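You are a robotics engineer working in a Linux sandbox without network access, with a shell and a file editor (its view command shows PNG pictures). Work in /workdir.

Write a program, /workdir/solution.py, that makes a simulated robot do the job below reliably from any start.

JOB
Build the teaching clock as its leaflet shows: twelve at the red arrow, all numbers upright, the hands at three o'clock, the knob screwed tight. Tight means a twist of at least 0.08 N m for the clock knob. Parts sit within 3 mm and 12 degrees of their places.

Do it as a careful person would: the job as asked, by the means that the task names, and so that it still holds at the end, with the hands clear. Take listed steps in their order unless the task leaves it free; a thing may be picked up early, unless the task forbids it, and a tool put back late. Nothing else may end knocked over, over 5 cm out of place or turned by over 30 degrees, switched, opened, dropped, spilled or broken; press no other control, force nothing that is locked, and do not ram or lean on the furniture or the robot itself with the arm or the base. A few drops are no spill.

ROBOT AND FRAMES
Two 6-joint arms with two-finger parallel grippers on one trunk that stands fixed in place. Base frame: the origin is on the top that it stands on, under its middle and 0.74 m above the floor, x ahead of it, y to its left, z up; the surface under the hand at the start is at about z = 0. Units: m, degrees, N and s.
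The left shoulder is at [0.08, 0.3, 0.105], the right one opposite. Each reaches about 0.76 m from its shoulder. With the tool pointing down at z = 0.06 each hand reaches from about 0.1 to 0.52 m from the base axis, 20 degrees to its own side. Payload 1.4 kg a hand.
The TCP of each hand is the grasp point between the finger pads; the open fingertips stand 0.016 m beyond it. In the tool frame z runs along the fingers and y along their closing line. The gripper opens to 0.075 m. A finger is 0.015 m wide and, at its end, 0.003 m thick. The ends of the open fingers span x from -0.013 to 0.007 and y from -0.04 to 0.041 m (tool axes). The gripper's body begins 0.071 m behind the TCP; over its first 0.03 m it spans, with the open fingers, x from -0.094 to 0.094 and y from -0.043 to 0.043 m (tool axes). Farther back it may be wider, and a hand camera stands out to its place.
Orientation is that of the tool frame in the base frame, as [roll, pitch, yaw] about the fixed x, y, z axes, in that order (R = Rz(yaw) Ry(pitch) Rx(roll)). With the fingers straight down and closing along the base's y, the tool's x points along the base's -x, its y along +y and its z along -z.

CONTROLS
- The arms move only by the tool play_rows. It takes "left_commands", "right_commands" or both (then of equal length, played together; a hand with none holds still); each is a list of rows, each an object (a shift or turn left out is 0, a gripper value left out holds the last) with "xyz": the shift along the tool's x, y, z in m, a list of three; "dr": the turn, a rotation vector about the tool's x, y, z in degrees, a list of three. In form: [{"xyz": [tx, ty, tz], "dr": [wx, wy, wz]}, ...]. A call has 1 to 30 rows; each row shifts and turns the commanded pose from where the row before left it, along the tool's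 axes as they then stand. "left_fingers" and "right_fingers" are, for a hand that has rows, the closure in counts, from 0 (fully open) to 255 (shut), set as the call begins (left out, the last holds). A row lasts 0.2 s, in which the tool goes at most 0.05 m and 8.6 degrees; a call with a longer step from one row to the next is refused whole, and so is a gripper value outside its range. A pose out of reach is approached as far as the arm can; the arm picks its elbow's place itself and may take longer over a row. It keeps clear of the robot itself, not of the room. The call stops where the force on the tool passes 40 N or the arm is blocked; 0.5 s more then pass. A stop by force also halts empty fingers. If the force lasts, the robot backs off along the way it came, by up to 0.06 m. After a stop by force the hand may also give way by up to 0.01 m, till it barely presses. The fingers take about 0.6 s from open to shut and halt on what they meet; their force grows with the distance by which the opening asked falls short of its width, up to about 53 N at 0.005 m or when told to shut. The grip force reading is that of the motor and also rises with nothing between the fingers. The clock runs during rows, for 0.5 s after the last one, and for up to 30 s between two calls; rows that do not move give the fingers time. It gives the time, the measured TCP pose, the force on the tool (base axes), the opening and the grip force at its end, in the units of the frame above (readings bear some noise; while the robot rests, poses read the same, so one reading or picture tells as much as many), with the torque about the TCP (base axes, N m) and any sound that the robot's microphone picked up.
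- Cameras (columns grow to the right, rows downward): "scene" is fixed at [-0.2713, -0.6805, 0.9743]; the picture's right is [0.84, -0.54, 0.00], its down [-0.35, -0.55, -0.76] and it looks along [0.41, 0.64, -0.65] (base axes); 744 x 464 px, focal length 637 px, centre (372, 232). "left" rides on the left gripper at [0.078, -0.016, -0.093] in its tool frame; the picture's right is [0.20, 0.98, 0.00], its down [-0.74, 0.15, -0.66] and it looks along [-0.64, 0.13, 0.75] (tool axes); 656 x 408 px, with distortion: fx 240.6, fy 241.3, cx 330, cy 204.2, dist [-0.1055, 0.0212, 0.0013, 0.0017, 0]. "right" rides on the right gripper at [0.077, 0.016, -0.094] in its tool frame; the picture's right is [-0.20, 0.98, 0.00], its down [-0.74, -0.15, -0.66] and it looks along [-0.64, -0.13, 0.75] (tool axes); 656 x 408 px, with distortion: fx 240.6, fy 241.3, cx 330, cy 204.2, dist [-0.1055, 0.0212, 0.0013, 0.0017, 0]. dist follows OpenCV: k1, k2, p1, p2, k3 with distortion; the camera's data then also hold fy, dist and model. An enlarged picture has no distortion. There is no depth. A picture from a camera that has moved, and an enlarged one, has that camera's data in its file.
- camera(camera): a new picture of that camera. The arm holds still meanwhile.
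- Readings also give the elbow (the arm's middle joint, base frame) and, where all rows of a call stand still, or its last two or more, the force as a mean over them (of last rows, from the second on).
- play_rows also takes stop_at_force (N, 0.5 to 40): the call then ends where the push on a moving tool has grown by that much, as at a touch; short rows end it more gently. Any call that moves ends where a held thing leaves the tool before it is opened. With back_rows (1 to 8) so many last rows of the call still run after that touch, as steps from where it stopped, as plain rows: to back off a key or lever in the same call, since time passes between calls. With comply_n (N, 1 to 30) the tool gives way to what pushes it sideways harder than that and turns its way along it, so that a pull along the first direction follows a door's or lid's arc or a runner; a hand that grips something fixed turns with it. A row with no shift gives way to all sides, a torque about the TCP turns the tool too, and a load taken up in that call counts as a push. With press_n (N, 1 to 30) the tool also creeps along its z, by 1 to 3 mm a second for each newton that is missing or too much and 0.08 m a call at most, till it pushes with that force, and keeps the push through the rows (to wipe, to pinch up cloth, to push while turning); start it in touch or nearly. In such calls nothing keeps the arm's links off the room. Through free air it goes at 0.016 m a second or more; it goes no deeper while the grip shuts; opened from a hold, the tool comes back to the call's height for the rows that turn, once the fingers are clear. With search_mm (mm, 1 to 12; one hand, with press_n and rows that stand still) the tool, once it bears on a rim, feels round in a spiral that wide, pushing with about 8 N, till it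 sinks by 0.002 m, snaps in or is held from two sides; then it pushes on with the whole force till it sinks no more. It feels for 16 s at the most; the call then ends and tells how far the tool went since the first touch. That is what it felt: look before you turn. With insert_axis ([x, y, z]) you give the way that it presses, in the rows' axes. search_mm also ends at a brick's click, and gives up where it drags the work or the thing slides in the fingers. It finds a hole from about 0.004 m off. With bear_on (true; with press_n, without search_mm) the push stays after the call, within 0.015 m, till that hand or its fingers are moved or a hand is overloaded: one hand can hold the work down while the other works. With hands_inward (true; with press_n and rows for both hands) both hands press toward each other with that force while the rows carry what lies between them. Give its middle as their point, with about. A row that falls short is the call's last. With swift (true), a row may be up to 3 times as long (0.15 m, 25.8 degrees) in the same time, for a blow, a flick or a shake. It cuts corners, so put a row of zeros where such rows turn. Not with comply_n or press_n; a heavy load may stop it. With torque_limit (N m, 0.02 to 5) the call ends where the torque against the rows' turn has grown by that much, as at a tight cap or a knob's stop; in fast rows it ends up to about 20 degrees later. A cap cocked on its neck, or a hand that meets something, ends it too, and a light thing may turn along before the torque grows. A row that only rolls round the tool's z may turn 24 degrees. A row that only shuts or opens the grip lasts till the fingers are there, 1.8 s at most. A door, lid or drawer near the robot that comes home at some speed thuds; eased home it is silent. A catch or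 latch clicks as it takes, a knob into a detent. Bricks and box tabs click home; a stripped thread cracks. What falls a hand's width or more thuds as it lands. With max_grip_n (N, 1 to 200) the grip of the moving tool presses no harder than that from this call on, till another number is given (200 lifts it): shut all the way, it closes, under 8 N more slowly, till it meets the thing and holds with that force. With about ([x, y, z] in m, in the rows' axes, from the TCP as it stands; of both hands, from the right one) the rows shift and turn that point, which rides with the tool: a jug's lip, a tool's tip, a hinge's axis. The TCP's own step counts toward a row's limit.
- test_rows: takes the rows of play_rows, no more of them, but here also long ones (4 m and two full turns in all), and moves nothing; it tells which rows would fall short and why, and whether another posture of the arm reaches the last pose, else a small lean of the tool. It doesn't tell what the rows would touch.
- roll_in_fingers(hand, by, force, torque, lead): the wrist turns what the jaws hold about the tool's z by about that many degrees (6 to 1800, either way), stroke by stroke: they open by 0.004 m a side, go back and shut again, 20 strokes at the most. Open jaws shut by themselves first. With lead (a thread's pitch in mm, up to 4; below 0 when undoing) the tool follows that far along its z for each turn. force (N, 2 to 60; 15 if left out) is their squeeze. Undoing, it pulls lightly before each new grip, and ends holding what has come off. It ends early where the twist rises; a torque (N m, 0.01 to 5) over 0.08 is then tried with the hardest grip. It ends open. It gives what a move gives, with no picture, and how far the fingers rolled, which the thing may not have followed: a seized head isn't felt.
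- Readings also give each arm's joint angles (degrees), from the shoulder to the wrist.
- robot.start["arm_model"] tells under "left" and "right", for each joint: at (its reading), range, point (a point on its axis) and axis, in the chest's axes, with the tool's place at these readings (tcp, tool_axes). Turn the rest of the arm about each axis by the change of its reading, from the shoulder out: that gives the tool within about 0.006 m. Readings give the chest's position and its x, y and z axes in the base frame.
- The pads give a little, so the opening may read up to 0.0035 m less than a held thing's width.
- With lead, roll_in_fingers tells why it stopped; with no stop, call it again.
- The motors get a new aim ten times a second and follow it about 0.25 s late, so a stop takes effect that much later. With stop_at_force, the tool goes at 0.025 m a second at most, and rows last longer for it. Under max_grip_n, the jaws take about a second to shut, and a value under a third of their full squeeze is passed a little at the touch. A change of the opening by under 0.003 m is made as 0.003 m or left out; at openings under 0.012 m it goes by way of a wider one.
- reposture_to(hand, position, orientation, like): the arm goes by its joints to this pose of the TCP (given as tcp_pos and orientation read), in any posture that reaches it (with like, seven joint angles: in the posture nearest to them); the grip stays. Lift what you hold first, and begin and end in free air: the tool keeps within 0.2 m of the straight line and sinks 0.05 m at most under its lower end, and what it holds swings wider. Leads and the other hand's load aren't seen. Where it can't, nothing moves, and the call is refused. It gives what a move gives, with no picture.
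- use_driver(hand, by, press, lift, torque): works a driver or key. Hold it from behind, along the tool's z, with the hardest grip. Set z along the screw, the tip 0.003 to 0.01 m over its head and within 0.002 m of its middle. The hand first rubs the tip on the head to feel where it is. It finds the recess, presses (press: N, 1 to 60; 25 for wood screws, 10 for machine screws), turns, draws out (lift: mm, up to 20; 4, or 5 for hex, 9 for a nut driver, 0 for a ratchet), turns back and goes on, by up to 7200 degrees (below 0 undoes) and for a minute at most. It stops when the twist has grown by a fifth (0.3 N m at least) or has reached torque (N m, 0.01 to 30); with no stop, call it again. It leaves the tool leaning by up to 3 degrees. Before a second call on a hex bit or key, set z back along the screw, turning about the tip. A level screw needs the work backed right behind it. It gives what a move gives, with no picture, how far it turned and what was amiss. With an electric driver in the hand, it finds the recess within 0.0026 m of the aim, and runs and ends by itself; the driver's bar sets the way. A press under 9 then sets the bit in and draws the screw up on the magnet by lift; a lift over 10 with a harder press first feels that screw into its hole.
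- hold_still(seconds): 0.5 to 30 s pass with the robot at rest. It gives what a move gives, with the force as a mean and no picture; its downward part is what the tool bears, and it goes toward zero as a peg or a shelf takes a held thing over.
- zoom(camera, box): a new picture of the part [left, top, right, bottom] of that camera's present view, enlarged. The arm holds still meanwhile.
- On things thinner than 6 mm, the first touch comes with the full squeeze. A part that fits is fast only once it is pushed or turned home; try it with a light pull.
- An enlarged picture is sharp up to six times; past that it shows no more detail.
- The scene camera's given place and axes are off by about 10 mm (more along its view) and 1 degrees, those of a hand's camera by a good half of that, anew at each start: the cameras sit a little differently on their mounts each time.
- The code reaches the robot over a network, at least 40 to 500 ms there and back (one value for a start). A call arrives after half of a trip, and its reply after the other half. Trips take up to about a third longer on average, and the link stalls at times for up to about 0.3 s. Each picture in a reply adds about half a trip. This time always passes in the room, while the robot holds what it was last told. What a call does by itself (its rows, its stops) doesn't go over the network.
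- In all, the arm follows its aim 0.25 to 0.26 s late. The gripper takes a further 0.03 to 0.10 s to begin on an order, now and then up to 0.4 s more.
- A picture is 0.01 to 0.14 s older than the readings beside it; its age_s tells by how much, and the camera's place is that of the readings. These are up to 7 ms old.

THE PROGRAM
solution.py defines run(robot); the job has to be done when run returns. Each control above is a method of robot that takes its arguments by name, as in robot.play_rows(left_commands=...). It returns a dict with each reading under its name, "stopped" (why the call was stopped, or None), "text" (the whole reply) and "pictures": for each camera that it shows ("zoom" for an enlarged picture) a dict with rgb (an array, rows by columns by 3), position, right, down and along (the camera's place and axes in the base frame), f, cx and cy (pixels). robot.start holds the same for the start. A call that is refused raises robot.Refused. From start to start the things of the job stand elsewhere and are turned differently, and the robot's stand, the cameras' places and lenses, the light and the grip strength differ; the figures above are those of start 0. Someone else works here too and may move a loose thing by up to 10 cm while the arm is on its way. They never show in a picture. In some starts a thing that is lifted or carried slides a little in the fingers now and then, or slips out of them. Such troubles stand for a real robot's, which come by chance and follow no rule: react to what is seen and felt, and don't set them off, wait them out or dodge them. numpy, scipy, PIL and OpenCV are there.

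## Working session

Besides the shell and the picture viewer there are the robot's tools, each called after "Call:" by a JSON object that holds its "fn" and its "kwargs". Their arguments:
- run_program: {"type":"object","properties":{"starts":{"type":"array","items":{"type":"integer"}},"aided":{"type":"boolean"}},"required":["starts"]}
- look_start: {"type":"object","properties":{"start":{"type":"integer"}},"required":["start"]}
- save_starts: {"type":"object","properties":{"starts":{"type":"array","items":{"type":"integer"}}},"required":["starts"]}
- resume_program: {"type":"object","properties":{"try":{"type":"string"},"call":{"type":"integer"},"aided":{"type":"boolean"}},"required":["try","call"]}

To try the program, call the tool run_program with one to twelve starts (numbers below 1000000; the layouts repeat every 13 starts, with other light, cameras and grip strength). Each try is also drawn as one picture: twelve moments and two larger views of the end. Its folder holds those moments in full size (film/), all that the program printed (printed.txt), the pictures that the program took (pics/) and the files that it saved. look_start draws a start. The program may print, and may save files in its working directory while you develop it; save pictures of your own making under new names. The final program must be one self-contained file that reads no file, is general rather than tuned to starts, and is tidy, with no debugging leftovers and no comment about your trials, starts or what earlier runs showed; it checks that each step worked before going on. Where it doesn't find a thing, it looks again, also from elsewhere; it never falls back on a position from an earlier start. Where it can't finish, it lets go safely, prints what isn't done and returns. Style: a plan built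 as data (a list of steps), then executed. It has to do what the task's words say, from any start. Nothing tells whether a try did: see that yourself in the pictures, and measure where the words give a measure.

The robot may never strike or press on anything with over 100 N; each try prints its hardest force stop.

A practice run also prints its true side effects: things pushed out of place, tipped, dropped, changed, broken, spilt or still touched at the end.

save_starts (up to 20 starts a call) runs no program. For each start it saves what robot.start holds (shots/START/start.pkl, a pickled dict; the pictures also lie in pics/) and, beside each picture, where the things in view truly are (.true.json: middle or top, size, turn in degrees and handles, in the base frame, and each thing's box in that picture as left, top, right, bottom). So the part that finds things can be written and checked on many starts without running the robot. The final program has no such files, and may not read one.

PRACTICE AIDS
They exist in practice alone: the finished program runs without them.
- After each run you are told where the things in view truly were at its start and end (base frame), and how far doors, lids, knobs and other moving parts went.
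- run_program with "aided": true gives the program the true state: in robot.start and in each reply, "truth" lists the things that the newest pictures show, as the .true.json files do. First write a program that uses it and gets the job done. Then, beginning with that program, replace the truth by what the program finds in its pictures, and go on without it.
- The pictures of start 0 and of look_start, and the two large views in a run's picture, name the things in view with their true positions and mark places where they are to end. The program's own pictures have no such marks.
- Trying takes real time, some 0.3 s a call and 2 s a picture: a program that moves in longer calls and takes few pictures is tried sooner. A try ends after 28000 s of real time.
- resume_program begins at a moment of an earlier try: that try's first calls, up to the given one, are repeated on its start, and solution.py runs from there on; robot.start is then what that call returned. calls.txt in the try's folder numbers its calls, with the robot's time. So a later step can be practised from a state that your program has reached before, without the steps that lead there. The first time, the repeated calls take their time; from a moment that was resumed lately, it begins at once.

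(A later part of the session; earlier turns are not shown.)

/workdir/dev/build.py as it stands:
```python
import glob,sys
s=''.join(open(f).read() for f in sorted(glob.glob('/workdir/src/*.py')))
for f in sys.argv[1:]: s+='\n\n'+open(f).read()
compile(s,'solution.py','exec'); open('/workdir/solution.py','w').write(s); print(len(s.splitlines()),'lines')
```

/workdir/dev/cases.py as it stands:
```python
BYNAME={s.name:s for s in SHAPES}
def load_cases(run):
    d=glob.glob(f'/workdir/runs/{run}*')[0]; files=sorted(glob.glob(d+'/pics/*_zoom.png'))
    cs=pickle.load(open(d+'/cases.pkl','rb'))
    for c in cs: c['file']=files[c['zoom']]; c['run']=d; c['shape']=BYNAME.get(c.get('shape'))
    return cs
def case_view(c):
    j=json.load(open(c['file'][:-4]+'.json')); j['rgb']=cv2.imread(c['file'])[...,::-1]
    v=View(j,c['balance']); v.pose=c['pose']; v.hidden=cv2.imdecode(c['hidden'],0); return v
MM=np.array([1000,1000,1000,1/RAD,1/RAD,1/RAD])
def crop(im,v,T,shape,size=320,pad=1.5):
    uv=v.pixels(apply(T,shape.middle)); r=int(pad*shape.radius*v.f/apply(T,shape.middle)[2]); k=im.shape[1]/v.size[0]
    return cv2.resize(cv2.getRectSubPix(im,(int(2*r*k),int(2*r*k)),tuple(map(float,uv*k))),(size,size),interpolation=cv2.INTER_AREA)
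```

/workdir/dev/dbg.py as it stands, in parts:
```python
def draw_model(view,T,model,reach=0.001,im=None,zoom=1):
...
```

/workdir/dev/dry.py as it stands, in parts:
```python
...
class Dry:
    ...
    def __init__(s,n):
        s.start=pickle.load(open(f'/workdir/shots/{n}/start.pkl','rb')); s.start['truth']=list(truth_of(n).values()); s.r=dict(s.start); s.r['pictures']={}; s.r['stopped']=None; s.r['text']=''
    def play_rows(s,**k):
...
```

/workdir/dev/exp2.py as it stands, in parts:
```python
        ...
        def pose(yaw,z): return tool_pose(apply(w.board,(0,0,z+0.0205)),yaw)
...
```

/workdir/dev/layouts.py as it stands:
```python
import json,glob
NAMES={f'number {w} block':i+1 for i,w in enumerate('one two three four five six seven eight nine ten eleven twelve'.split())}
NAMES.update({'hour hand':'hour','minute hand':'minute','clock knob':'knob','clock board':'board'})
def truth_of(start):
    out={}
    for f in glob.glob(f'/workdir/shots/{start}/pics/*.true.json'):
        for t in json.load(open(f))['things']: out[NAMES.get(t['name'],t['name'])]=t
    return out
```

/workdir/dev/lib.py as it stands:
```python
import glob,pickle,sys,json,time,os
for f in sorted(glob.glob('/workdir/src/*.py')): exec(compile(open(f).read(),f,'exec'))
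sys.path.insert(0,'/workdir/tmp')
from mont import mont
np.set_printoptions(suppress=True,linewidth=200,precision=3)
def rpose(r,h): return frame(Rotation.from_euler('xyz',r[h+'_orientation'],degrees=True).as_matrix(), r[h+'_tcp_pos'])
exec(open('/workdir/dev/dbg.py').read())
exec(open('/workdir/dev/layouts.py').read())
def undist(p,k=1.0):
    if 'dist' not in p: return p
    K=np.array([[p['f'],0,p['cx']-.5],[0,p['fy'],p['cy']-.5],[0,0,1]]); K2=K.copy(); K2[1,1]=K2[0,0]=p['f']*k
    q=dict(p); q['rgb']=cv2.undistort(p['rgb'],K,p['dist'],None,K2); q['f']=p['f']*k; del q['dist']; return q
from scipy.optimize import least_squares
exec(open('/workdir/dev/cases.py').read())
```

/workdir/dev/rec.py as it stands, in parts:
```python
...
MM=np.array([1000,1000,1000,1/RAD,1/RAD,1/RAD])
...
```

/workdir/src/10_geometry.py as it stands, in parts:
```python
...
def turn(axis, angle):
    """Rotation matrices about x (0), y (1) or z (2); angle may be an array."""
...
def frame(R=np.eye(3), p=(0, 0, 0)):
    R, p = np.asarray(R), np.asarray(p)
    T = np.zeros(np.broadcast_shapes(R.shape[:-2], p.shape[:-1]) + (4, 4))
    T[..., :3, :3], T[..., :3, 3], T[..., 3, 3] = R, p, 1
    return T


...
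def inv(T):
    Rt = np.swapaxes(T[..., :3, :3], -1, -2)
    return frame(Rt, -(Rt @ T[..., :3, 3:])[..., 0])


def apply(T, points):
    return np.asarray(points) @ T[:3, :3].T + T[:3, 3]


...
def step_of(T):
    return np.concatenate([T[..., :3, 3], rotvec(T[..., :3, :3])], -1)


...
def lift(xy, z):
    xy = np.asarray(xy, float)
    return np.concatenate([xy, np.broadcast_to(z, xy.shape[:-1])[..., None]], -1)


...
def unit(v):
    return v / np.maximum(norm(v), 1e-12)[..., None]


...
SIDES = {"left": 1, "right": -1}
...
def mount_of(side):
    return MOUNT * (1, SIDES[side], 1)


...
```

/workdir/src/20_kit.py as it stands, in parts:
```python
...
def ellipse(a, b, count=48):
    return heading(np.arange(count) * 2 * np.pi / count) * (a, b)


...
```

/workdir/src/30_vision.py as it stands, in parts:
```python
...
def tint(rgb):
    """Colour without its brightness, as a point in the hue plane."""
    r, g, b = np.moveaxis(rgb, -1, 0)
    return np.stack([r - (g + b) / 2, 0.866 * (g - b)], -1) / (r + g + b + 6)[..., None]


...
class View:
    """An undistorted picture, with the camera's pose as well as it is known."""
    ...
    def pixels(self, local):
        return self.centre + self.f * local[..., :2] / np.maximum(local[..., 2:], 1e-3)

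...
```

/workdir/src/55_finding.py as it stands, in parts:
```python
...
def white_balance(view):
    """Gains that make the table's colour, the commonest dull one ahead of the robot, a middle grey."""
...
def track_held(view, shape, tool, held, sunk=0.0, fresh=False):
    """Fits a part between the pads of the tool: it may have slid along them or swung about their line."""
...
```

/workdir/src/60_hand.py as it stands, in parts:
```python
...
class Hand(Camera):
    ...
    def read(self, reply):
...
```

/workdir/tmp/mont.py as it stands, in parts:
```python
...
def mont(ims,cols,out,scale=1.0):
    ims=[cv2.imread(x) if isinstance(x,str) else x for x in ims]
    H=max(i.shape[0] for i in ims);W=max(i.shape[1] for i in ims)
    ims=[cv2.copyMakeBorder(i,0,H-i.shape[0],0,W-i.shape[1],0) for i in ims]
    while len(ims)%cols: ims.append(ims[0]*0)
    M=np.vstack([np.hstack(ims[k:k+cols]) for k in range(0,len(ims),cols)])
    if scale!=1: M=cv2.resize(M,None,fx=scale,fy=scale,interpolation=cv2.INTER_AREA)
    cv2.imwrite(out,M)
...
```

Call:
{"fn": "resume_program", "kwargs": {"try": "013_start11", "call": 408, "aided": true}}

```text
start 11: the program ran to its end; ended at 612 s after 41 calls; force stops 0; side effects: none; picture: runs/014_start11/film.png
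truly, at the start (base frame, m): clock board middle [0.302, 0.157, 0.025], turned -97.0 degrees; number one block middle [0.166, -0.042, 0.013], turned 64.0 degrees; number two block middle [0.41, 0.548, 0.013], turned 119.0 degrees; number three block middle [0.33, -0.093, 0.013], turned 15.0 degrees; number four block middle [0.361, 0.496, 0.013], turned -86.0 degrees; number five block middle [0.251, -0.094, 0.013], turned -77.0 degrees; number six block middle [0.494, -0.185, 0.013], turned -11.0 degrees; number seven block middle [0.492, 0.434, 0.013], turned 153.0 degrees; number eight block middle [0.112, -0.125, 0.013], turned -81.0 degrees; number nine block middle [0.508, 0.326, 0.013], turned 66.0 degrees; number ten block middle [0.528, -0.08, 0.013], turned -126.0 degrees; number eleven block middle [0.38, 0.359, 0.013], turned 71.0 degrees; number twelve block middle [0.084, 0.546, 0.013], turned -156.0 degrees; hour hand middle [0.159, 0.53, 0.005], turned -178.0 degrees; minute hand middle [0.217, -0.173, 0.005], turned -109.0 degrees; clock knob middle [0.258, 0.455, 0.008], turned -87.0 degrees
truly, at the end (base frame, m): clock board middle [0.302, 0.155, 0.025], turned -102.0 degrees; number one block middle [0.372, 0.092, 0.022], turned -102.0 degrees; number two block middle [0.332, 0.065, 0.022], turned -101.0 degrees; number three block middle [0.282, 0.063, 0.022], turned -101.0 degrees; number four block middle [0.238, 0.084, 0.022], turned -102.0 degrees; number five block middle [0.212, 0.125, 0.022], turned -101.0 degrees; number six block middle [0.494, -0.185, 0.013], turned -11.0 degrees; number seven block middle [0.23, 0.218, 0.022], turned -101.0 degrees; number eight block middle [0.271, 0.246, 0.022], turned -102.0 degrees;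 number nine block middle [0.321, 0.248, 0.022], turned -102.0 degrees; number ten block middle [0.528, -0.08, 0.013], turned -126.0 degrees; number eleven block middle [0.392, 0.185, 0.022], turned -102.0 degrees; number twelve block middle [0.395, 0.136, 0.022], turned -101.0 degrees; hour hand middle [0.298, 0.139, 0.024], turned 169.0 degrees; minute hand middle [0.328, 0.147, 0.033], turned -108.0 degrees; clock knob middle [0.302, 0.155, 0.048], turned -160.0 degrees
ped in row 4 (left hand): the torque grew by the amount asked; the commanded pose is now the measured one
[8] STROKE 0.15 15 stopped in row 4 (le turned 1.19 torque [0.05, 0.01, -0.07] None
[9] see_board left sup 0.94 284 surprise 0.02 board [296.1 161.5 -96.8]
[9] TRUTH [-97.0, 173.0, -104.0, -156.0]
[11] see_board left sup 0.94 294 surprise 0.03 board [296.1 161.6 -96.8]
[11] TRUTH [-97.0, 173.0, -104.0, -156.0]
[13] STROKE 0.2 15 None turned 19.22 torque [-0.1, -0.02, 0.14] None
[14] see_board left sup 0.95 262 surprise 0.42 board [296.4 161.2 -97. ]
[14] TRUTH [-97.0, 173.0, -104.0, -156.0]
[16] see_board left sup 0.95 260 surprise 0.18 board [296.3 161.8 -96.7]
[16] TRUTH [-97.0, 173.0, -104.0, -156.0]
[18] STOPPED stopped in row 14 (left hand): the torque grew by the amount asked; the commanded pose is now the measured one
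[18] STROKE 0.25 15 stopped in row 14 (l turned 11.4 torque [-0.02, 0.01, -0.02] None
[19] see_board left sup 0.97 260 surprise 0.26 board [296.  161.3 -96.8]
[19] TRUTH [-97.0, 173.0, -104.0, -156.0]
[21] see_board left sup 0.94 252 surprise 0.2 board [296.  161.3 -96.8]
[21] TRUTH [-97.0, 173.0, -104.0, -156.0]
[23] STOPPED stopped in row 3 (left hand): the torque grew by the amount asked; the commanded pose is now the measured one
[23] STROKE 0.3 25 stopped in row 3 (le turned 0.22 torque [0.1, 0.0, 0.03] None
[24] see_board left sup 0.94 258 surprise 0.1 board [296.2 161.3 -96.8]
[24] TRUTH [-97.0, 173.0, -104.0, -156.0]
[26] see_board left sup 0.95 250 surprise 0.32 board [296.1 161.4 -96.8]
[26] TRUTH [-97.0, 173.0, -104.0, -156.0]
[28] STROKE 0.4 25 None turned 19.28 torque [-0.04, -0.09, 0.11] None
[29] see_board left sup 0.94 227 surprise 0.12 board [296.2 161.4 -96.9]
[29] TRUTH [-97.0, 173.0, -104.0, -156.0]
[31] see_board left sup 0.93 231 surprise 0.11 board [296.3 161.3 -96.9]
[31] TRUTH [-97.0, 173.0, -104.0, -156.0]
[33] STROKE 0.6 40 None turned 17.29 torque [0.03, 0.08, 0.47] None
[34] see_board left sup 0.9 248 surprise 16.16 board [ 296.   160.2 -100.9]
[34] TRUTH [-101.0, 169.0, -108.0, -160.0]
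[36] see_board left sup 0.94 253 surprise 0.43 board [ 296.   160.1 -100.8]
[36] TRUTH [-101.0, 169.0, -108.0, -160.0]
[38] STROKE 1.0 40 None turned 19.17 torque [0.06, 0.06, 0.17] None
[39] see_board left sup 0.9 275 surprise 0.36 board [ 296.1  160.  -101.2]
[39] TRUTH [-102.0, 169.0, -108.0, -160.0]
[41] see_board left sup 0.91 274 surprise 0.32 board [ 296.4  160.1 -101.1]
[41] TRUTH [-102.0, 169.0, -108.0, -160.0]
```

```bash
cd /workdir; grep -E 'STROKE|TRUTH|TEXT|Error' runs/014_start11/trace.txt | cut -c1-200
```

```text
[1] TRUTH [-97.0, 173.0, -104.0, -156.0]
[3] STROKE 0.1 15 stopped in row 7 (le turned 4.53 torque [0.02, 0.1, -0.05] None
[4] TRUTH [-97.0, 173.0, -104.0, -156.0]
[6] TRUTH [-97.0, 173.0, -104.0, -156.0]
[8] STROKE 0.15 15 stopped in row 4 (le turned 1.19 torque [0.05, 0.01, -0.07] None
[9] TRUTH [-97.0, 173.0, -104.0, -156.0]
[11] TRUTH [-97.0, 173.0, -104.0, -156.0]
[13] STROKE 0.2 15 None turned 19.22 torque [-0.1, -0.02, 0.14] None
[14] TRUTH [-97.0, 173.0, -104.0, -156.0]
[16] TRUTH [-97.0, 173.0, -104.0, -156.0]
[18] STROKE 0.25 15 stopped in row 14 (l turned 11.4 torque [-0.02, 0.01, -0.02] None
[19] TRUTH [-97.0, 173.0, -104.0, -156.0]
[21] TRUTH [-97.0, 173.0, -104.0, -156.0]
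[23] STROKE 0.3 25 stopped in row 3 (le turned 0.22 torque [0.1, 0.0, 0.03] None
[24] TRUTH [-97.0, 173.0, -104.0, -156.0]
[26] TRUTH [-97.0, 173.0, -104.0, -156.0]
[28] STROKE 0.4 25 None turned 19.28 torque [-0.04, -0.09, 0.11] None
[29] TRUTH [-97.0, 173.0, -104.0, -156.0]
[31] TRUTH [-97.0, 173.0, -104.0, -156.0]
[33] STROKE 0.6 40 None turned 17.29 torque [0.03, 0.08, 0.47] None
[34] TRUTH [-101.0, 169.0, -108.0, -160.0]
[36] TRUTH [-101.0, 169.0, -108.0, -160.0]
[38] STROKE 1.0 40 None turned 19.17 torque [0.06, 0.06, 0.17] None
[39] TRUTH [-102.0, 169.0, -108.0, -160.0]
[41] TRUTH [-102.0, 169.0, -108.0, -160.0]
```

```bash
cd /workdir; grep -n 'PART' runs/011_start3/trace.txt | tail -4; awk '/PART minute hand/{f=1} f' runs/011_start3/trace.txt | grep -v see_board | cut -c1-200 | head -60; echo; awk '/PART hour hand/{f=1} /PART knob/{f=0} f' runs/011_start11/trace.txt | grep -E 'see_load|sight_seat|STOP|SEATED|PART' | cut -c1-200
```

```text
284:[220] PART block 12 0.82 left 29.0 -10.0
307:[237] PART hour hand 3.92 left 25.6 -10.0
320:[249] PART hour hand inf None None None
321:[249] PART minute hand 1.38 left 25.6 -10.0
[249] PART minute hand 1.38 left 25.6 -10.0
[250] follow left 3 q [62. 46. 57. 74. 81. 93.] miss [-0.7  1.3  4.8]
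[251] see_part minute hand True [ 211.7 -143.2   -1.4    0.5   -0.3  -68. ] [0.246, -0.132, 0.005] -68.0
[252] glide left miss [2.4 0.6 2.8] [ 0.2 -0.1 -0. ] F [ 2.4 -4.   0.6]
[253] glide left miss [2.1 0.1 2.4] [ 0.2 -0.1 -0.1] F [-0.8  2.4 -0.3]
[254] glide left miss [1.  0.1 1.8] [ 0.2 -0.1 -0.1] F [ 1.5 -1.9  0.3]
[255] see_part minute hand True [ 211.1 -142.8   -2.4    0.8   -0.4  -68.3] [0.246, -0.132, 0.005] -68.0
[256] glide left miss [1.4 0.5 1.3] [ 0.1 -0.1  0.2] F [ 3.4 -4.8  4.3]
[257] glide left miss [1.4 0.5 1. ] [0.1 0.  0.2] F [-1.7  4.4  0.7]
[259] see_load sup 0.89 held [-3.8  0.6 21.  -9.5 -8.2 96.9] open 24.6
[260] glide left miss [ 2.1  0.3 -1.4] [0.1 0.1 0.3] F [-1.   2.8 -1.9]
[261] follow left 3 q [19. 23. 86. 76. 83. 45.] miss [ 0.6  0.7 -1.3]
[262] see_load sup 0.82 held [-4.9  1.4 22.9 -8.5 -6.5 99.6] open 24.4
[262] sight_seat [-1.8  2.9 43.6 -1.7  0.1 -2.7] F [ 4.5 -1.6  1.4]
[263] glide left miss [ 0.9 -0.8  0.9] [-0.2  0.5 -0. ] F [ 3.3 -0.7  0.7]
[264] see_load sup 0.79 held [-5.   1.4 22.8 -8.5 -6.5 99.7] open 24.4
[264] sight_seat [ 0.5  0.7 26.7 -0.5  0.1 -0.1] F [ 3.3 -0.7  0.7]
[265] STOPPED stopped in row 11 (left hand): the force on the tool changed by as much as was asked; the commanded pose now lies on the row's line, as far along as the tool got
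[265] glide left miss [-2.2 -0.4 14.9] [-0.6  0.2 -0.1] F [-2.2  1.2 -0.9]
[266] see_load sup 0.77 held [ -5.3   1.5  22.1  -4.8  -2.8 101.9] open 23.9
[266] sight_seat [-0.4 -2.2 14.4 -4.9 -1.  -2.1] F [-2.2  1.2 -0.9]
[267] glide left miss [ 2.2 -0.3 -2.1] [ 0.2 -0.2 -0.2] F [-2.5  0.6 -0.3]
[268] glide left miss [ 1.6  0.6 -1.9] [ 0.2 -0.2 -0.1] F [ 4.8 -1.6  0.1]
[269] see_load sup 0.81 held [ -5.3   1.6  22.1  -4.9  -2.7 101.9] open 23.9
[269] sight_seat [ 0.2  1.6 24.4 -4.3 -0.3 -2.2] F [ 4.8 -1.6  0.1]
[270] glide left miss [ 1.8 -0.1 -0.4] [0.3 0.  0.1] F [ 5.6 -1.8  1. ]
[271] see_load sup 0.75 held [ -5.3   1.7  22.1  -5.   -2.5 101.8] open 23.9
[271] sight_seat [-0.8  1.1 25.5 -0.2  0.7  0.2] F [ 5.6 -1.8  1. ]
[272] glide left miss [1.8 1.8 1.1] [ 1.1 -0.3  0.1] F [2.3 0.2 3.9]
[273] see_load sup 0.83 held [ -5.4   1.6  22.   -5.   -2.5 102. ] open 23.9
[273] sight_seat [-2.   2.8  0.1  0.8  1.  -0. ] F [2.3 0.2 3.9]
[274] glide left miss [ 0.3  0.5 -2.2] [ 0.7 -0.2  0.1] F [ 0.4 -0.7 -2.1]
[275] see_load sup 0.77 held [ -5.3   1.7  22.1  -5.1  -2.4 102. ] open 23.9
[275] sight_seat [-0.8  1.  23.5  0.6  0.8  0. ] F [ 0.4 -0.7 -2.1]
[276] STOPPED stopped in row 11 (left hand): the force on the tool changed by as much as was asked; the commanded pose now lies on the row's line, as far along as the tool got
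[276] glide left miss [-0.5  0.5 14.9] [-0.3  0.   0.3] F [-4.   2.2  1.1]
[277] see_load sup 0.75 held [ -5.4   1.7  22.   -5.3  -2.2 102.1] open 23.9
[277] sight_seat [-0.8 -0.6 13.8 -0.2 -0.1  0.3] F [-4.   2.2  1.1]
[278] glide left miss [ 1.  -2.1 -3.3] [-0.  -0.  -0.2] F [-0.3  1.2 -1.9]
[279] glide left miss [ 1.  -1.5 -2.2] [-0.1 -0.1 -0.1] F [ 0.4 -0.1 -1.5]
[280] see_load sup 0.81 held [ -5.4   1.6  22.1  -5.1  -2.4 102.1] open 23.9
[280] sight_seat [ 2.2  0.1 23.4  0.  -0.1 -0.3] F [ 0.4 -0.1 -1.5]
[281] STOPPED stopped in row 11 (left hand): the force on the tool changed by as much as was asked; the commanded pose now lies on the row's line, as far along as the tool got
[281] glide left miss [-0.5 -0.5 14.4] [-0.   0.  -0.2] F [-3.6  2.5  1.2]
[282] see_load sup 0.77 held [ -5.4   1.8  22.   -5.3  -2.2 102.1] open 23.9
[282] sight_seat [-0.9 -0.2 13.6 -0.1  0.3 -0.1] F [-3.6  2.5  1.2]
[283] glide left miss [ 1.3 -0.1 -2.9] [ 0.2 -0.3 -0.2] F [-2.4  0.8 -1.8]
[284] glide left miss [ 1.8 -0.3 -1.7] [ 0.2 -0.3 -0.2] F [-2.1  1.9 -0.9]
[284] TROUBLE the minute hand does not go into its place
[284] Traceback (most recent call last):
  File "solution.py", line 1972, in run
    w.pick(h,s,g); r=w.insert(h); say('SEATED',s.name,r is not None and step_of(r)*MM,REC.truth[s]); break
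                     ~~~~~~~~^^^
  File "solution.py", line 1868, in insert
    raise Trouble(f"the {shape.name} does not go into its place")
<run_path>.Trouble: the minute hand does not go into its place


[229] PART hour hand 1.98 left 25.6 -10.0
[236] see_load sup 0.87 held [ -3.9  -0.2  17.8   8.7  -8.7 -90.3] open 24.8
[239] see_load sup 0.81 held [ -3.9  -0.2  17.8   8.7  -8.8 -90.3] open 24.8
[239] sight_seat [-0.1 -1.4 58.  -0.1  0.2  0.4] F [-0.2 -0.2  1.4]
[241] see_load sup 0.86 held [ -3.9  -0.2  17.8   8.6  -8.9 -90.4] open 24.8
[241] sight_seat [-1.2 -1.2 35.4 -0.1 -0.1  0.5] F [-1.3 -0.4  1.5]
[243] see_load sup 0.72 held [ -3.9  -0.2  17.8   8.6  -8.9 -90.4] open 24.8
[243] sight_seat [-0.   0.5  0.6  0.2 -0.3 -0.1] F [-2.8  2.1  5.5]
[246] SEATED hour hand [ 0.   0.4  0.8 -1.2 -0.3  0.1] {'name': 'hour hand', 'centre': [0.299, 0.141, 0.024], 'size': [0.026, 0.057, 0.01], 'yaw': 173.0, 'tilt': 0, 'foot_top_z': [0.019, 0.029]}
[246] PART minute hand 2.12 left 25.6 -20.0
[253] see_load sup 0.94 held [-0.5  0.1 20.1 15.3 15.6 88.3] open 24.8
[256] see_load sup 0.9 held [-0.6  0.1 20.1 15.3 15.7 88.2] open 24.8
[256] sight_seat [-0.4 -0.6 47.7 -0.2  0.2  0.2] F [ 1.3 -0.9  1. ]
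[258] see_load sup 0.93 held [-0.7  0.1 20.1 15.3 15.6 88.2] open 24.8
[258] sight_seat [-0.1 -0.7 26.9 -0.1  0.1  0. ] F [-0.9  0.4  1.4]
[260] see_load sup 0.86 held [-0.7  0.3 20.  15.1 15.7 88. ] open 24.8
[260] sight_seat [-0.1  1.1 -0.9  0.6  0.1  0.2] F [-4.2  1.   2.3]
[263] SEATED minute hand [-0.1  1.7 -0.4 -3.8 -0.7 -0.8] {'name': 'minute hand', 'centre': [0.328, 0.153, 0.032], 'size': [0.026, 0.078, 0.01], 'yaw': -97.0, 'tilt': 8, 'foot_top_z': [0.022, 0.043]}
```

```bash
cd /workdir; cat dev/dbg.py tmp/mont.py; cat > tmp/h1.py <<'E'
exec(open('/workdir/dev/lib.py').read())
cs=load_cases('011_start3'); ims=[]
for c in cs:
    if c['kind']=='load' and c['n'] in (259,262,273,277):
        v=case_view(c); f=track_held(v,c['shape'],c['tool'],c['held'],c['sunk'],c['fresh'])
        im=draw_model(v,c['shape'].model,f.pose)
        ims.append(crop(im,v,f.pose,c['shape'],640,1.15))
        print(c['n'],step_of(inv(c['tool'])@f.pose@frame(turn(1,np.pi)))*MM,f.support)
cv2.imwrite('/workdir/tmp/o.png',np.vstack([np.hstack(ims[:2]),np.hstack(ims[2:])]))
E
python tmp/h1.py
```

```text
def draw_model(view,T,model,reach=0.001,im=None,zoom=1):
    if im is None:
        im=np.clip(view.rgb[...,::-1],0,255).astype(np.uint8).copy(); im[view.hidden>0]=im[view.hidden>0]//2+np.uint8([60,0,60])
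        if zoom!=1: im=cv2.resize(im,None,fx=zoom,fy=zoom,interpolation=cv2.INTER_CUBIC)
    for e in model(inv(T)[:3,3],reach):
        if not len(e.points): continue
        f=find_edges(view,T,e,reach)
        if not f: continue
        uv=view.pixels(apply(T,f['points'])); miss=f['at']-(uv*f['across']).sum(1)
        for p,g,m,a,s,nz in zip(uv,f['good'],miss,f['across'],f['scale'],f['noise']):
            p=(p+a*e.bulge*s+0.5)*zoom-0.5
            cv2.circle(im,(int(round(p[0]*16)),int(round(p[1]*16))),16,(0,255,0) if g and abs(m)<3*nz else ((0,255,255) if g else (0,0,255)),-1,cv2.LINE_AA,4)
    return im
import cv2,sys,numpy as np
def mont(ims,cols,out,scale=1.0):
    ims=[cv2.imread(x) if isinstance(x,str) else x for x in ims]
    H=max(i.shape[0] for i in ims);W=max(i.shape[1] for i in ims)
    ims=[cv2.copyMakeBorder(i,0,H-i.shape[0],0,W-i.shape[1],0) for i in ims]
    while len(ims)%cols: ims.append(ims[0]*0)
    M=np.vstack([np.hstack(ims[k:k+cols]) for k in range(0,len(ims),cols)])
    if scale!=1: M=cv2.resize(M,None,fx=scale,fy=scale,interpolation=cv2.INTER_AREA)
    cv2.imwrite(out,M)
if __name__=='__main__': mont(sys.argv[3:],int(sys.argv[1]),'/workdir/tmp/a.png',float(sys.argv[2]))Traceback (most recent call last):
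  File "/workdir/tmp/h1.py", line 6, in <module>
    im=draw_model(v,c['shape'].model,f.pose)
  File "<string>", line 5, in draw_model
  File "/workdir/src/10_geometry.py", line 39, in inv
    Rt = np.swapaxes(T[..., :3, :3], -1, -2)
                     ~^^^^^^^^^^^^^
TypeError: 'method' object is not subscriptable
```

```bash
cd /workdir; sed -i "s/draw_model(v,c\['shape'\].model,f.pose)/draw_model(v,f.pose,c['shape'].model)/" tmp/h1.py; python tmp/h1.py
```

```text
259 [-3.753  0.627 21.045 -9.484 -8.233 96.873] 0.8859315589353612
262 [-4.908  1.383 22.858 -8.467 -6.52  99.63 ] 0.825
273 [ -5.421   1.605  22.047  -5.039  -2.543 101.996] 0.8256880733944955
277 [ -5.393   1.739  22.036  -5.264  -2.237 102.091] 0.7533632286995515
```

View /workdir/tmp/o.png

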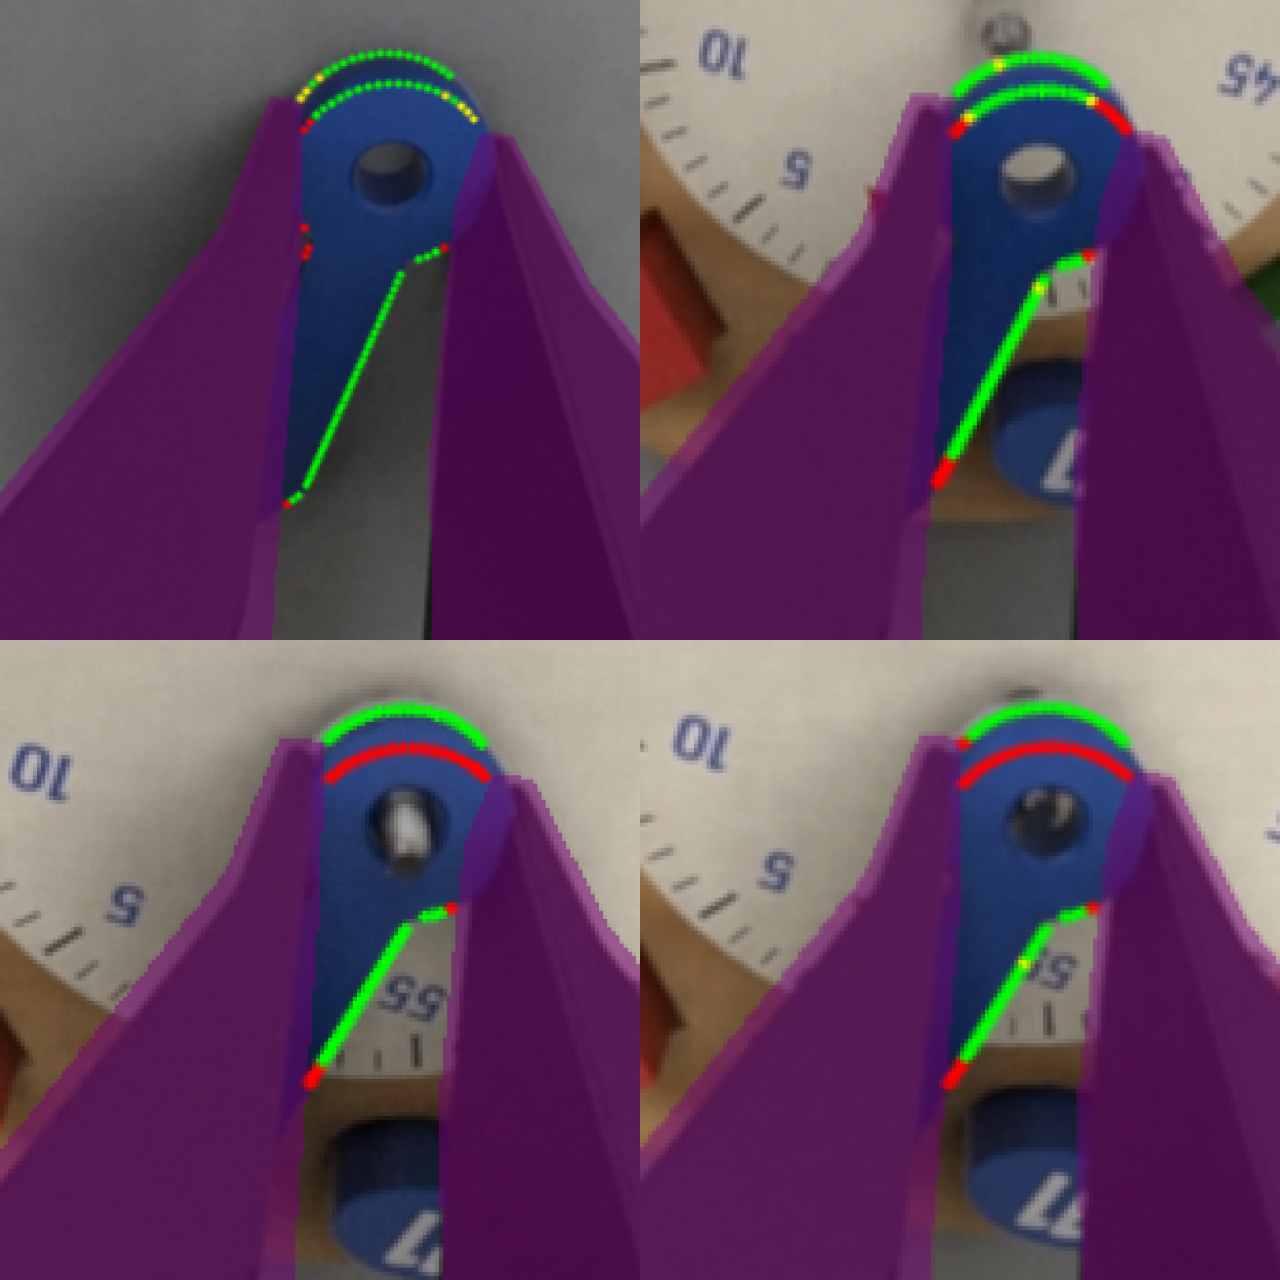

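```bash
cd /workdir; cat > dev/exp3.py <<'E'
def run(robot):
    r=robot.start
    def R(): return Rotation.from_euler('xyz',r['left_orientation'],degrees=True).as_matrix()
    def tr(tag):
        z=robot.zoom(camera='left',box=[200,80,460,240])
        print(tag,r['left_tcp_pos'],r['clock'],[(t['centre'],t['tilt'],t['yaw']) for t in z['truth'] if t['name'] in('minute hand','clock board')],[l for l in r['text'].split('\n') if l.strip() and not l.startswith(('left_','right_','clock','chest','truth'))])
    def go(d,n,**k): return robot.play_rows(left_commands=[{'xyz':(R().T@np.array(d)/n).tolist()}]*n,**k)
    def search(mm=4): return robot.play_rows(left_commands=[{'xyz':[0,0,0]}]*2,press_n=8,search_mm=mm,insert_axis=(-R()[2]).tolist())
    tr('start'); r=search(); tr('search')
    for d in ((0.003,0),(0,0.003),(-0.004,-0.002)):
        r=go((0,0,0.028),4); r=go((*d,0),2); tr('up')
        r=go((0,0,-0.028),12,stop_at_force=12); tr('down'); r=search(6); tr('search')
E
python dev/build.py dev/exp3.py
```

```text
1897 lines
```

Call:
{"fn": "resume_program", "kwargs": {"try": "011_start3", "call": 276, "aided": true}}

```text
start 3: the program ran to its end; ended at 426 s after 24 calls; force stops 0; side effects: ck minute is still touched; picture: runs/015_start3/film.png
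truly, at the start (base frame, m): clock board middle [0.348, 0.153, 0.025], turned -71.0 degrees; number one block middle [0.35, -0.167, 0.013], turned 32.0 degrees; number two block middle [0.503, 0.379, 0.013], turned 62.0 degrees; number three block middle [0.146, -0.125, 0.013], turned -118.0 degrees; number four block middle [0.4, 0.374, 0.013], turned -76.0 degrees; number five block middle [0.11, 0.186, 0.013], turned 49.0 degrees; number six block middle [0.108, 0.051, 0.013], turned 69.0 degrees; number seven block middle [0.461, 0.524, 0.013], turned 18.0 degrees; number eight block middle [0.322, -0.058, 0.013], turned -173.0 degrees; number nine block middle [0.258, 0.422, 0.013], turned -54.0 degrees; number ten block middle [0.437, -0.114, 0.013], turned 178.0 degrees; number eleven block middle [0.306, 0.492, 0.013], turned -4.0 degrees; number twelve block middle [0.247, 0.613, 0.013], turned 98.0 degrees; hour hand middle [0.118, 0.407, 0.005], turned -105.0 degrees; minute hand middle [0.246, -0.132, 0.005], turned -68.0 degrees; clock knob middle [0.301, 0.351, 0.008], turned -59.0 degrees
truly, at the end (base frame, m): clock board middle [0.347, 0.154, 0.025], turned -71.0 degrees; number one block middle [0.441, 0.135, 0.022], turned -71.0 degrees; number two block middle [0.418, 0.091, 0.022], turned -71.0 degrees; number three block middle [0.377, 0.064, 0.022], turned -71.0 degrees; number four block middle [0.329, 0.06, 0.022], turned -72.0 degrees; number five block middle [0.284, 0.082, 0.022], turned -71.0 degrees; number seven block middle [0.255, 0.172, 0.022], turned -71.0 degrees; number eight block middle [0.276, 0.217, 0.022], turned -72.0 degrees; number nine block middle [0.316, 0.243, 0.022], turned -72.0 degrees; number ten block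 middle [0.366, 0.247, 0.022], turned -71.0 degrees; number eleven block middle [0.41, 0.225, 0.022], turned -73.0 degrees; hour hand middle [0.118, 0.413, 0.005], turned -99.0 degrees; minute hand middle [0.373, 0.16, 0.028], turned -76.0 degrees; clock knob middle [0.301, 0.351, 0.008], turned -59.0 degrees; grooved post middle [0.225, -0.439, 0.035], turned -102.0 degrees; grooved post middle [0.305, -0.439, 0.035], turned -84.0 degrees
0, -71.0), ([0.373, 0.159, 0.044], 13, -74.0)] ["left joints allow a turn about the tool's z of: [180.0, -60.0]", 'the left tool went since the first touch: [0.0024, 0.002, -0.0142]', 'stopped in row 2 (left hand): it sank and bears again, or is held from two sides; the commanded pose is now the measured one']
up [0.3525, 0.1454, 0.0769] 378.7 [([0.348, 0.153, 0.025], 0, -71.0), ([0.375, 0.157, 0.071], 13, -74.0)] ["left joints allow a turn about the tool's z of: [180.0, -60.0]"]
down [0.3501, 0.1459, 0.0509] 381.9 [([0.348, 0.153, 0.025], 0, -71.0), ([0.373, 0.159, 0.045], 13, -74.0)] ["left joints allow a turn about the tool's z of: [180.0, -60.0]"]
search [0.3499, 0.1469, 0.0359] 394.4 [([0.348, 0.153, 0.025], 0, -71.0), ([0.374, 0.159, 0.028], 6, -75.0)] ["left joints allow a turn about the tool's z of: [180.0, -60.0]", 'the left tool went since the first touch: [0.0011, 0.0004, -0.0132]', 'stopped in row 2 (left hand): it sank and bears again, or is held from two sides; the commanded pose is now the measured one']
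up [0.3509, 0.1498, 0.0628] 397.0 [([0.348, 0.153, 0.025], 0, -71.0), ([0.374, 0.16, 0.055], 6, -75.0)] ["left joints allow a turn about the tool's z of: [180.0, -60.0]"]
down [0.3506, 0.1486, 0.0365] 400.2 [([0.348, 0.153, 0.025], 0, -71.0), ([0.374, 0.16, 0.029], 6, -75.0)] ["left joints allow a turn about the tool's z of: [180.0, -60.0]"]
search [0.3477, 0.1479, 0.0364] 417.6 [([0.348, 0.153, 0.025], 0, -71.0), ([0.374, 0.16, 0.028], 6, -76.0)] ["left joints allow a turn about the tool's z of: [180.0, -60.0]", 'the left tool went since the first touch: [-0.001, 0.0002, 0.0]']
up [0.3453, 0.1481, 0.0604] 420.1 [([0.347, 0.154, 0.025], 0, -71.0), ([0.371, 0.161, 0.051], 6, -76.0)] ["left joints allow a turn about the tool's z of: [180.0, -60.0]"]
down [0.3474, 0.147, 0.0541] 422.1 [([0.347, 0.154, 0.025], 0, -71.0), ([0.372, 0.16, 0.046], 7, -76.0)] ["left joints allow a turn about the tool's z of: [180.0, -60.0]", "stopped in row 6 (left hand): the force on the tool changed by as much as was asked; the commanded pose now lies on the row's line, as far along as the tool got"]
search [0.3487, 0.1471, 0.0371] 425.4 [([0.347, 0.154, 0.025], 0, -71.0), ([0.373, 0.16, 0.028], 6, -76.0)] ["left joints allow a turn about the tool's z of: [180.0, -60.0]", 'the left tool went since the first touch: [0.0001, 0.0, -0.0082]', 'stopped in row 2 (left hand): it sank and bears again, or is held from two sides; the commanded pose is now the measured one']
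```

```bash
cd /workdir; cut -c1-420 runs/015_start3/printed.txt
```

```text
start [0.3471, 0.144, 0.0641] 367.1 [([0.348, 0.153, 0.025], 0, -71.0), ([0.371, 0.157, 0.058], 12, -74.0)] ["left joints allow a turn about the tool's z of: [180.0, -60.0]", "stopped in row 11 (left hand): the force on the tool changed by as much as was asked; the commanded pose now lies on the row's line, as far along as the tool got"]
search [0.3494, 0.146, 0.0499] 376.2 [([0.348, 0.153, 0.025], 0, -71.0), ([0.373, 0.159, 0.044], 13, -74.0)] ["left joints allow a turn about the tool's z of: [180.0, -60.0]", 'the left tool went since the first touch: [0.0024, 0.002, -0.0142]', 'stopped in row 2 (left hand): it sank and bears again, or is held from two sides; the commanded pose is now the measured one']
up [0.3525, 0.1454, 0.0769] 378.7 [([0.348, 0.153, 0.025], 0, -71.0), ([0.375, 0.157, 0.071], 13, -74.0)] ["left joints allow a turn about the tool's z of: [180.0, -60.0]"]
down [0.3501, 0.1459, 0.0509] 381.9 [([0.348, 0.153, 0.025], 0, -71.0), ([0.373, 0.159, 0.045], 13, -74.0)] ["left joints allow a turn about the tool's z of: [180.0, -60.0]"]
search [0.3499, 0.1469, 0.0359] 394.4 [([0.348, 0.153, 0.025], 0, -71.0), ([0.374, 0.159, 0.028], 6, -75.0)] ["left joints allow a turn about the tool's z of: [180.0, -60.0]", 'the left tool went since the first touch: [0.0011, 0.0004, -0.0132]', 'stopped in row 2 (left hand): it sank and bears again, or is held from two sides; the commanded pose is now the measured one']
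up [0.3509, 0.1498, 0.0628] 397.0 [([0.348, 0.153, 0.025], 0, -71.0), ([0.374, 0.16, 0.055], 6, -75.0)] ["left joints allow a turn about the tool's z of: [180.0, -60.0]"]
down [0.3506, 0.1486, 0.0365] 400.2 [([0.348, 0.153, 0.025], 0, -71.0), ([0.374, 0.16, 0.029], 6, -75.0)] ["left joints allow a turn about the tool's z of: [180.0, -60.0]"]
search [0.3477, 0.1479, 0.0364] 417.6 [([0.348, 0.153, 0.025], 0, -71.0), ([0.374, 0.16, 0.028], 6, -76.0)] ["left joints allow a turn about the tool's z of: [180.0, -60.0]", 'the left tool went since the first touch: [-0.001, 0.0002, 0.0]']
up [0.3453, 0.1481, 0.0604] 420.1 [([0.347, 0.154, 0.025], 0, -71.0), ([0.371, 0.161, 0.051], 6, -76.0)] ["left joints allow a turn about the tool's z of: [180.0, -60.0]"]
down [0.3474, 0.147, 0.0541] 422.1 [([0.347, 0.154, 0.025], 0, -71.0), ([0.372, 0.16, 0.046], 7, -76.0)] ["left joints allow a turn about the tool's z of: [180.0, -60.0]", "stopped in row 6 (left hand): the force on the tool changed by as much as was asked; the commanded pose now lies on the row's line, as far along as the tool got"]
search [0.3487, 0.1471, 0.0371] 425.4 [([0.347, 0.154, 0.025], 0, -71.0), ([0.373, 0.16, 0.028], 6, -76.0)] ["left joints allow a turn about the tool's z of: [180.0, -60.0]", 'the left tool went since the first touch: [0.0001, 0.0, -0.0082]', 'stopped in row 2 (left hand): it sank and bears again, or is held from two sides; the commanded pose is now the measured one']
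```

```bash
cd /workdir; cat dev/layouts.py; ls shots; cat > tmp/l1.py <<'E'
exec(open('/workdir/dev/lib.py').read())
ims=[]
for n in (0,1,2,3,4,5,6,7,8,22,10,11,12):
    st=pickle.load(open(f'/workdir/shots/{n}/start.pkl','rb')); v=View(st['pictures']['scene']); im=np.uint8(v.rgb[...,::-1]).copy()
    for s in SIDES:
        for r in (0.3,0.6):
            P=lift(mount_of(s)[:2]+ellipse(r,r,90),0); L=apply(inv(v.pose),P); uv=v.pixels(L)[L[:,2]>0.1]
            for p in uv: cv2.circle(im,tuple(int(x) for x in p),1,(0,0,255) if s=='left' else (0,255,0),-1)
    cv2.putText(im,str(n),(5,25),0,0.9,(255,0,0),2); ims.append(im)
mont(ims[:12],3,'/workdir/tmp/o.png',0.8)
E
python tmp/l1.py
```

```text
import json,glob
NAMES={f'number {w} block':i+1 for i,w in enumerate('one two three four five six seven eight nine ten eleven twelve'.split())}
NAMES.update({'hour hand':'hour','minute hand':'minute','clock knob':'knob','clock board':'board'})
def truth_of(start):
    out={}
    for f in glob.glob(f'/workdir/shots/{start}/pics/*.true.json'):
        for t in json.load(open(f))['things']: out[NAMES.get(t['name'],t['name'])]=t
    return out
0
1
10
11
12
13
15
17
2
20
22
3
4
5
6
7
8
```

View /workdir/tmp/o.png

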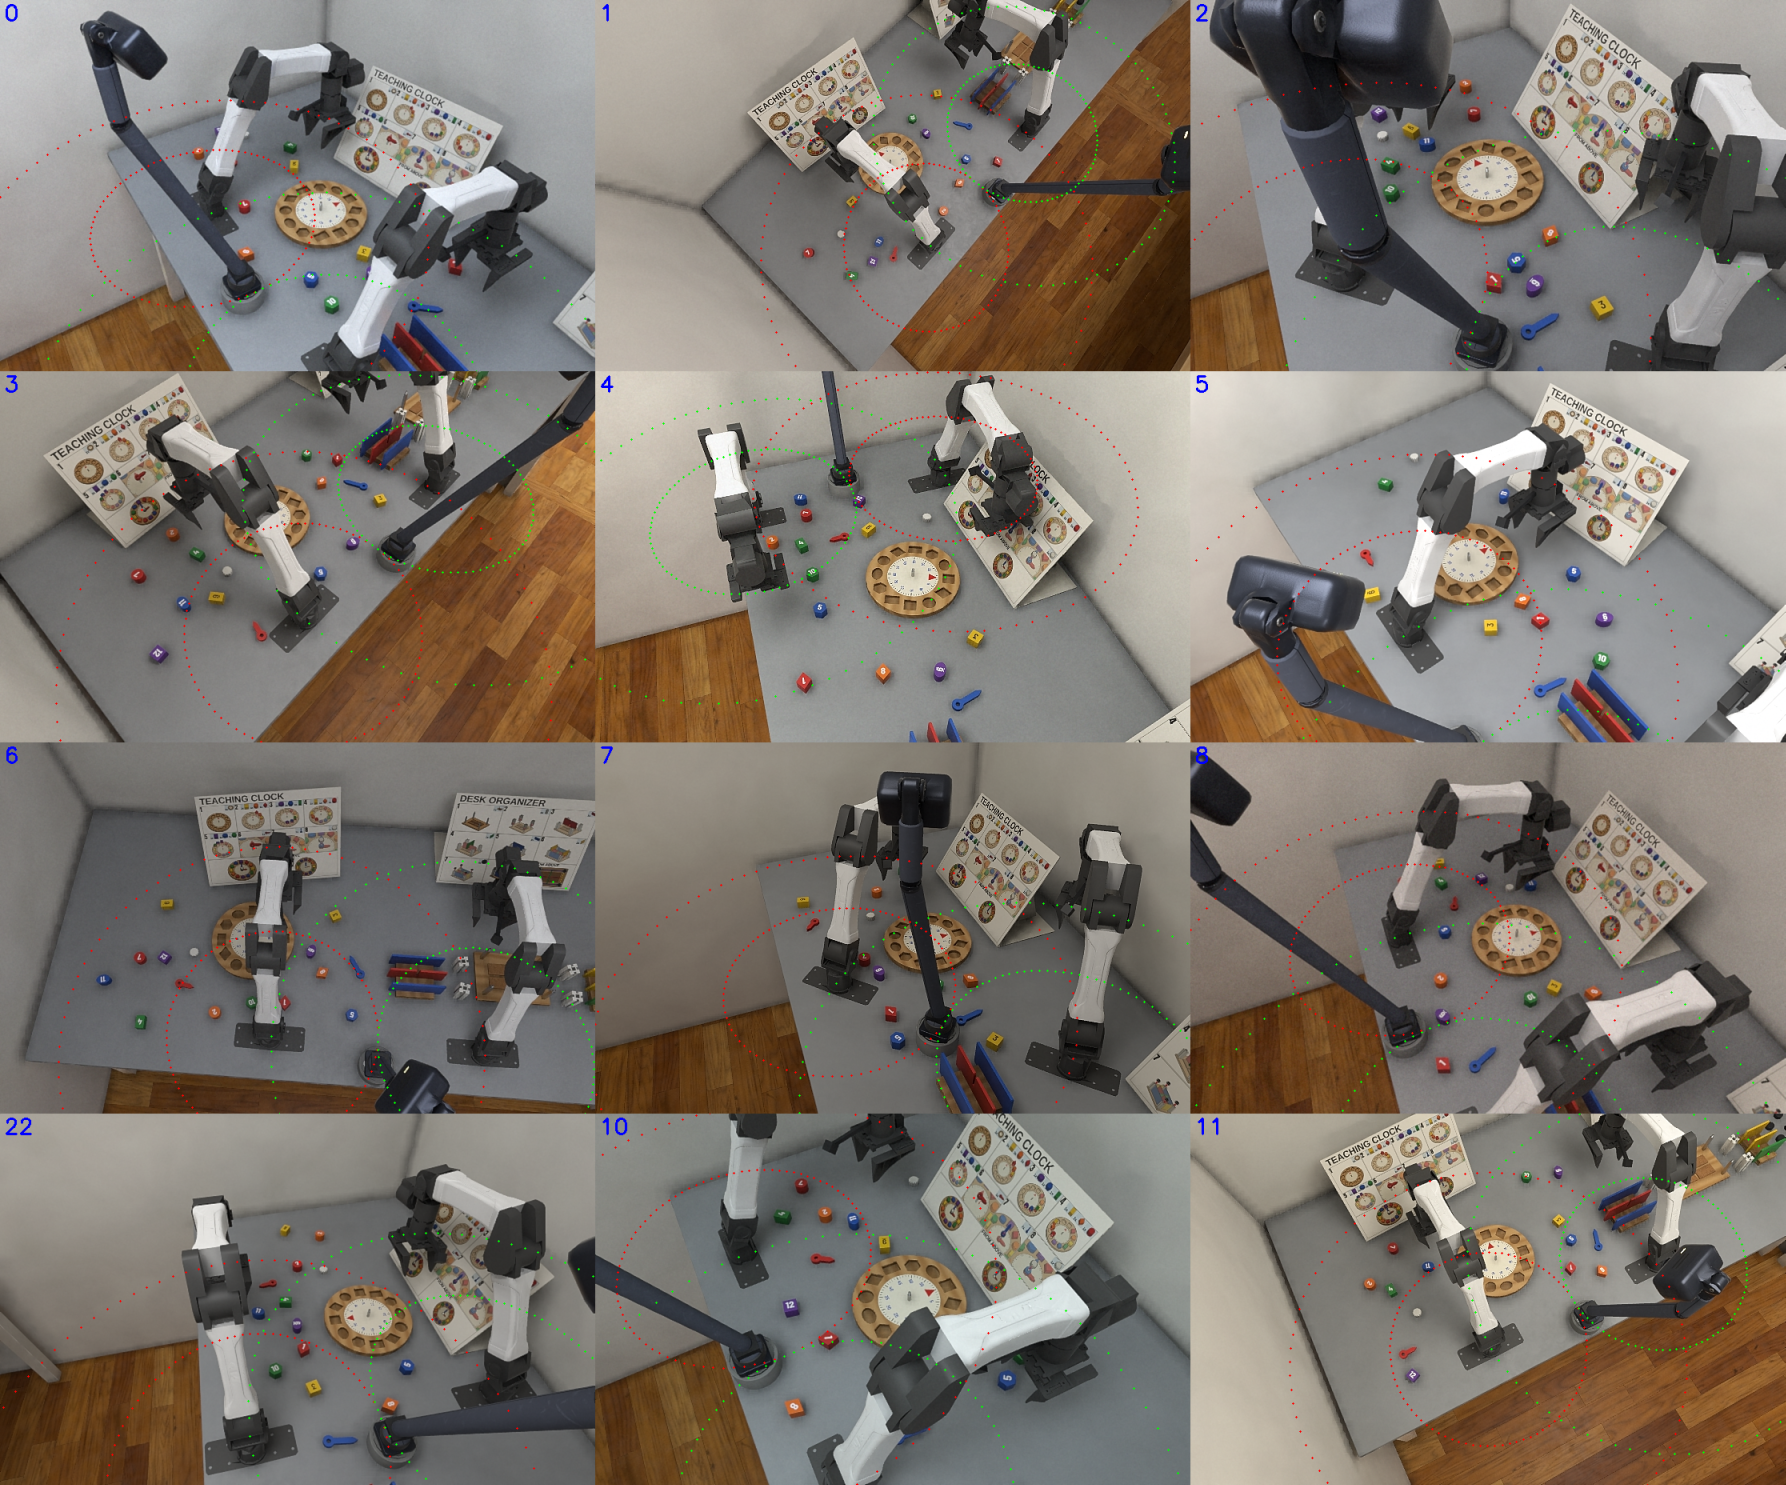

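```bash
cd /workdir; cat > tmp/l2.py <<'E'
exec(open('/workdir/dev/lib.py').read())
ims=[]
for n in (0,4,5,7,8,17):
    st=pickle.load(open(f'/workdir/shots/{n}/start.pkl','rb'))
    for c in ('scene','left','right'):
        p=undist(st['pictures'][c]); b=white_balance(View(p)); v=View(p,b)
        s=cv2.GaussianBlur(v.rgb,(0,0),2); t=tint(s); warm=t@unit(np.array([0.168,0.101]))
        im=cv2.applyColorMap(np.uint8(np.clip(128+warm*128/0.06,0,255)),cv2.COLORMAP_JET)
        ims.append(np.vstack([cv2.resize(np.uint8(np.clip(v.rgb[...,::-1],0,255)),(320,200),interpolation=cv2.INTER_AREA),cv2.resize(im,(320,200),interpolation=cv2.INTER_AREA)]))
mont(ims,6,'/workdir/tmp/o.png',1)
E
python tmp/l2.py
```

```text
(no output)
```

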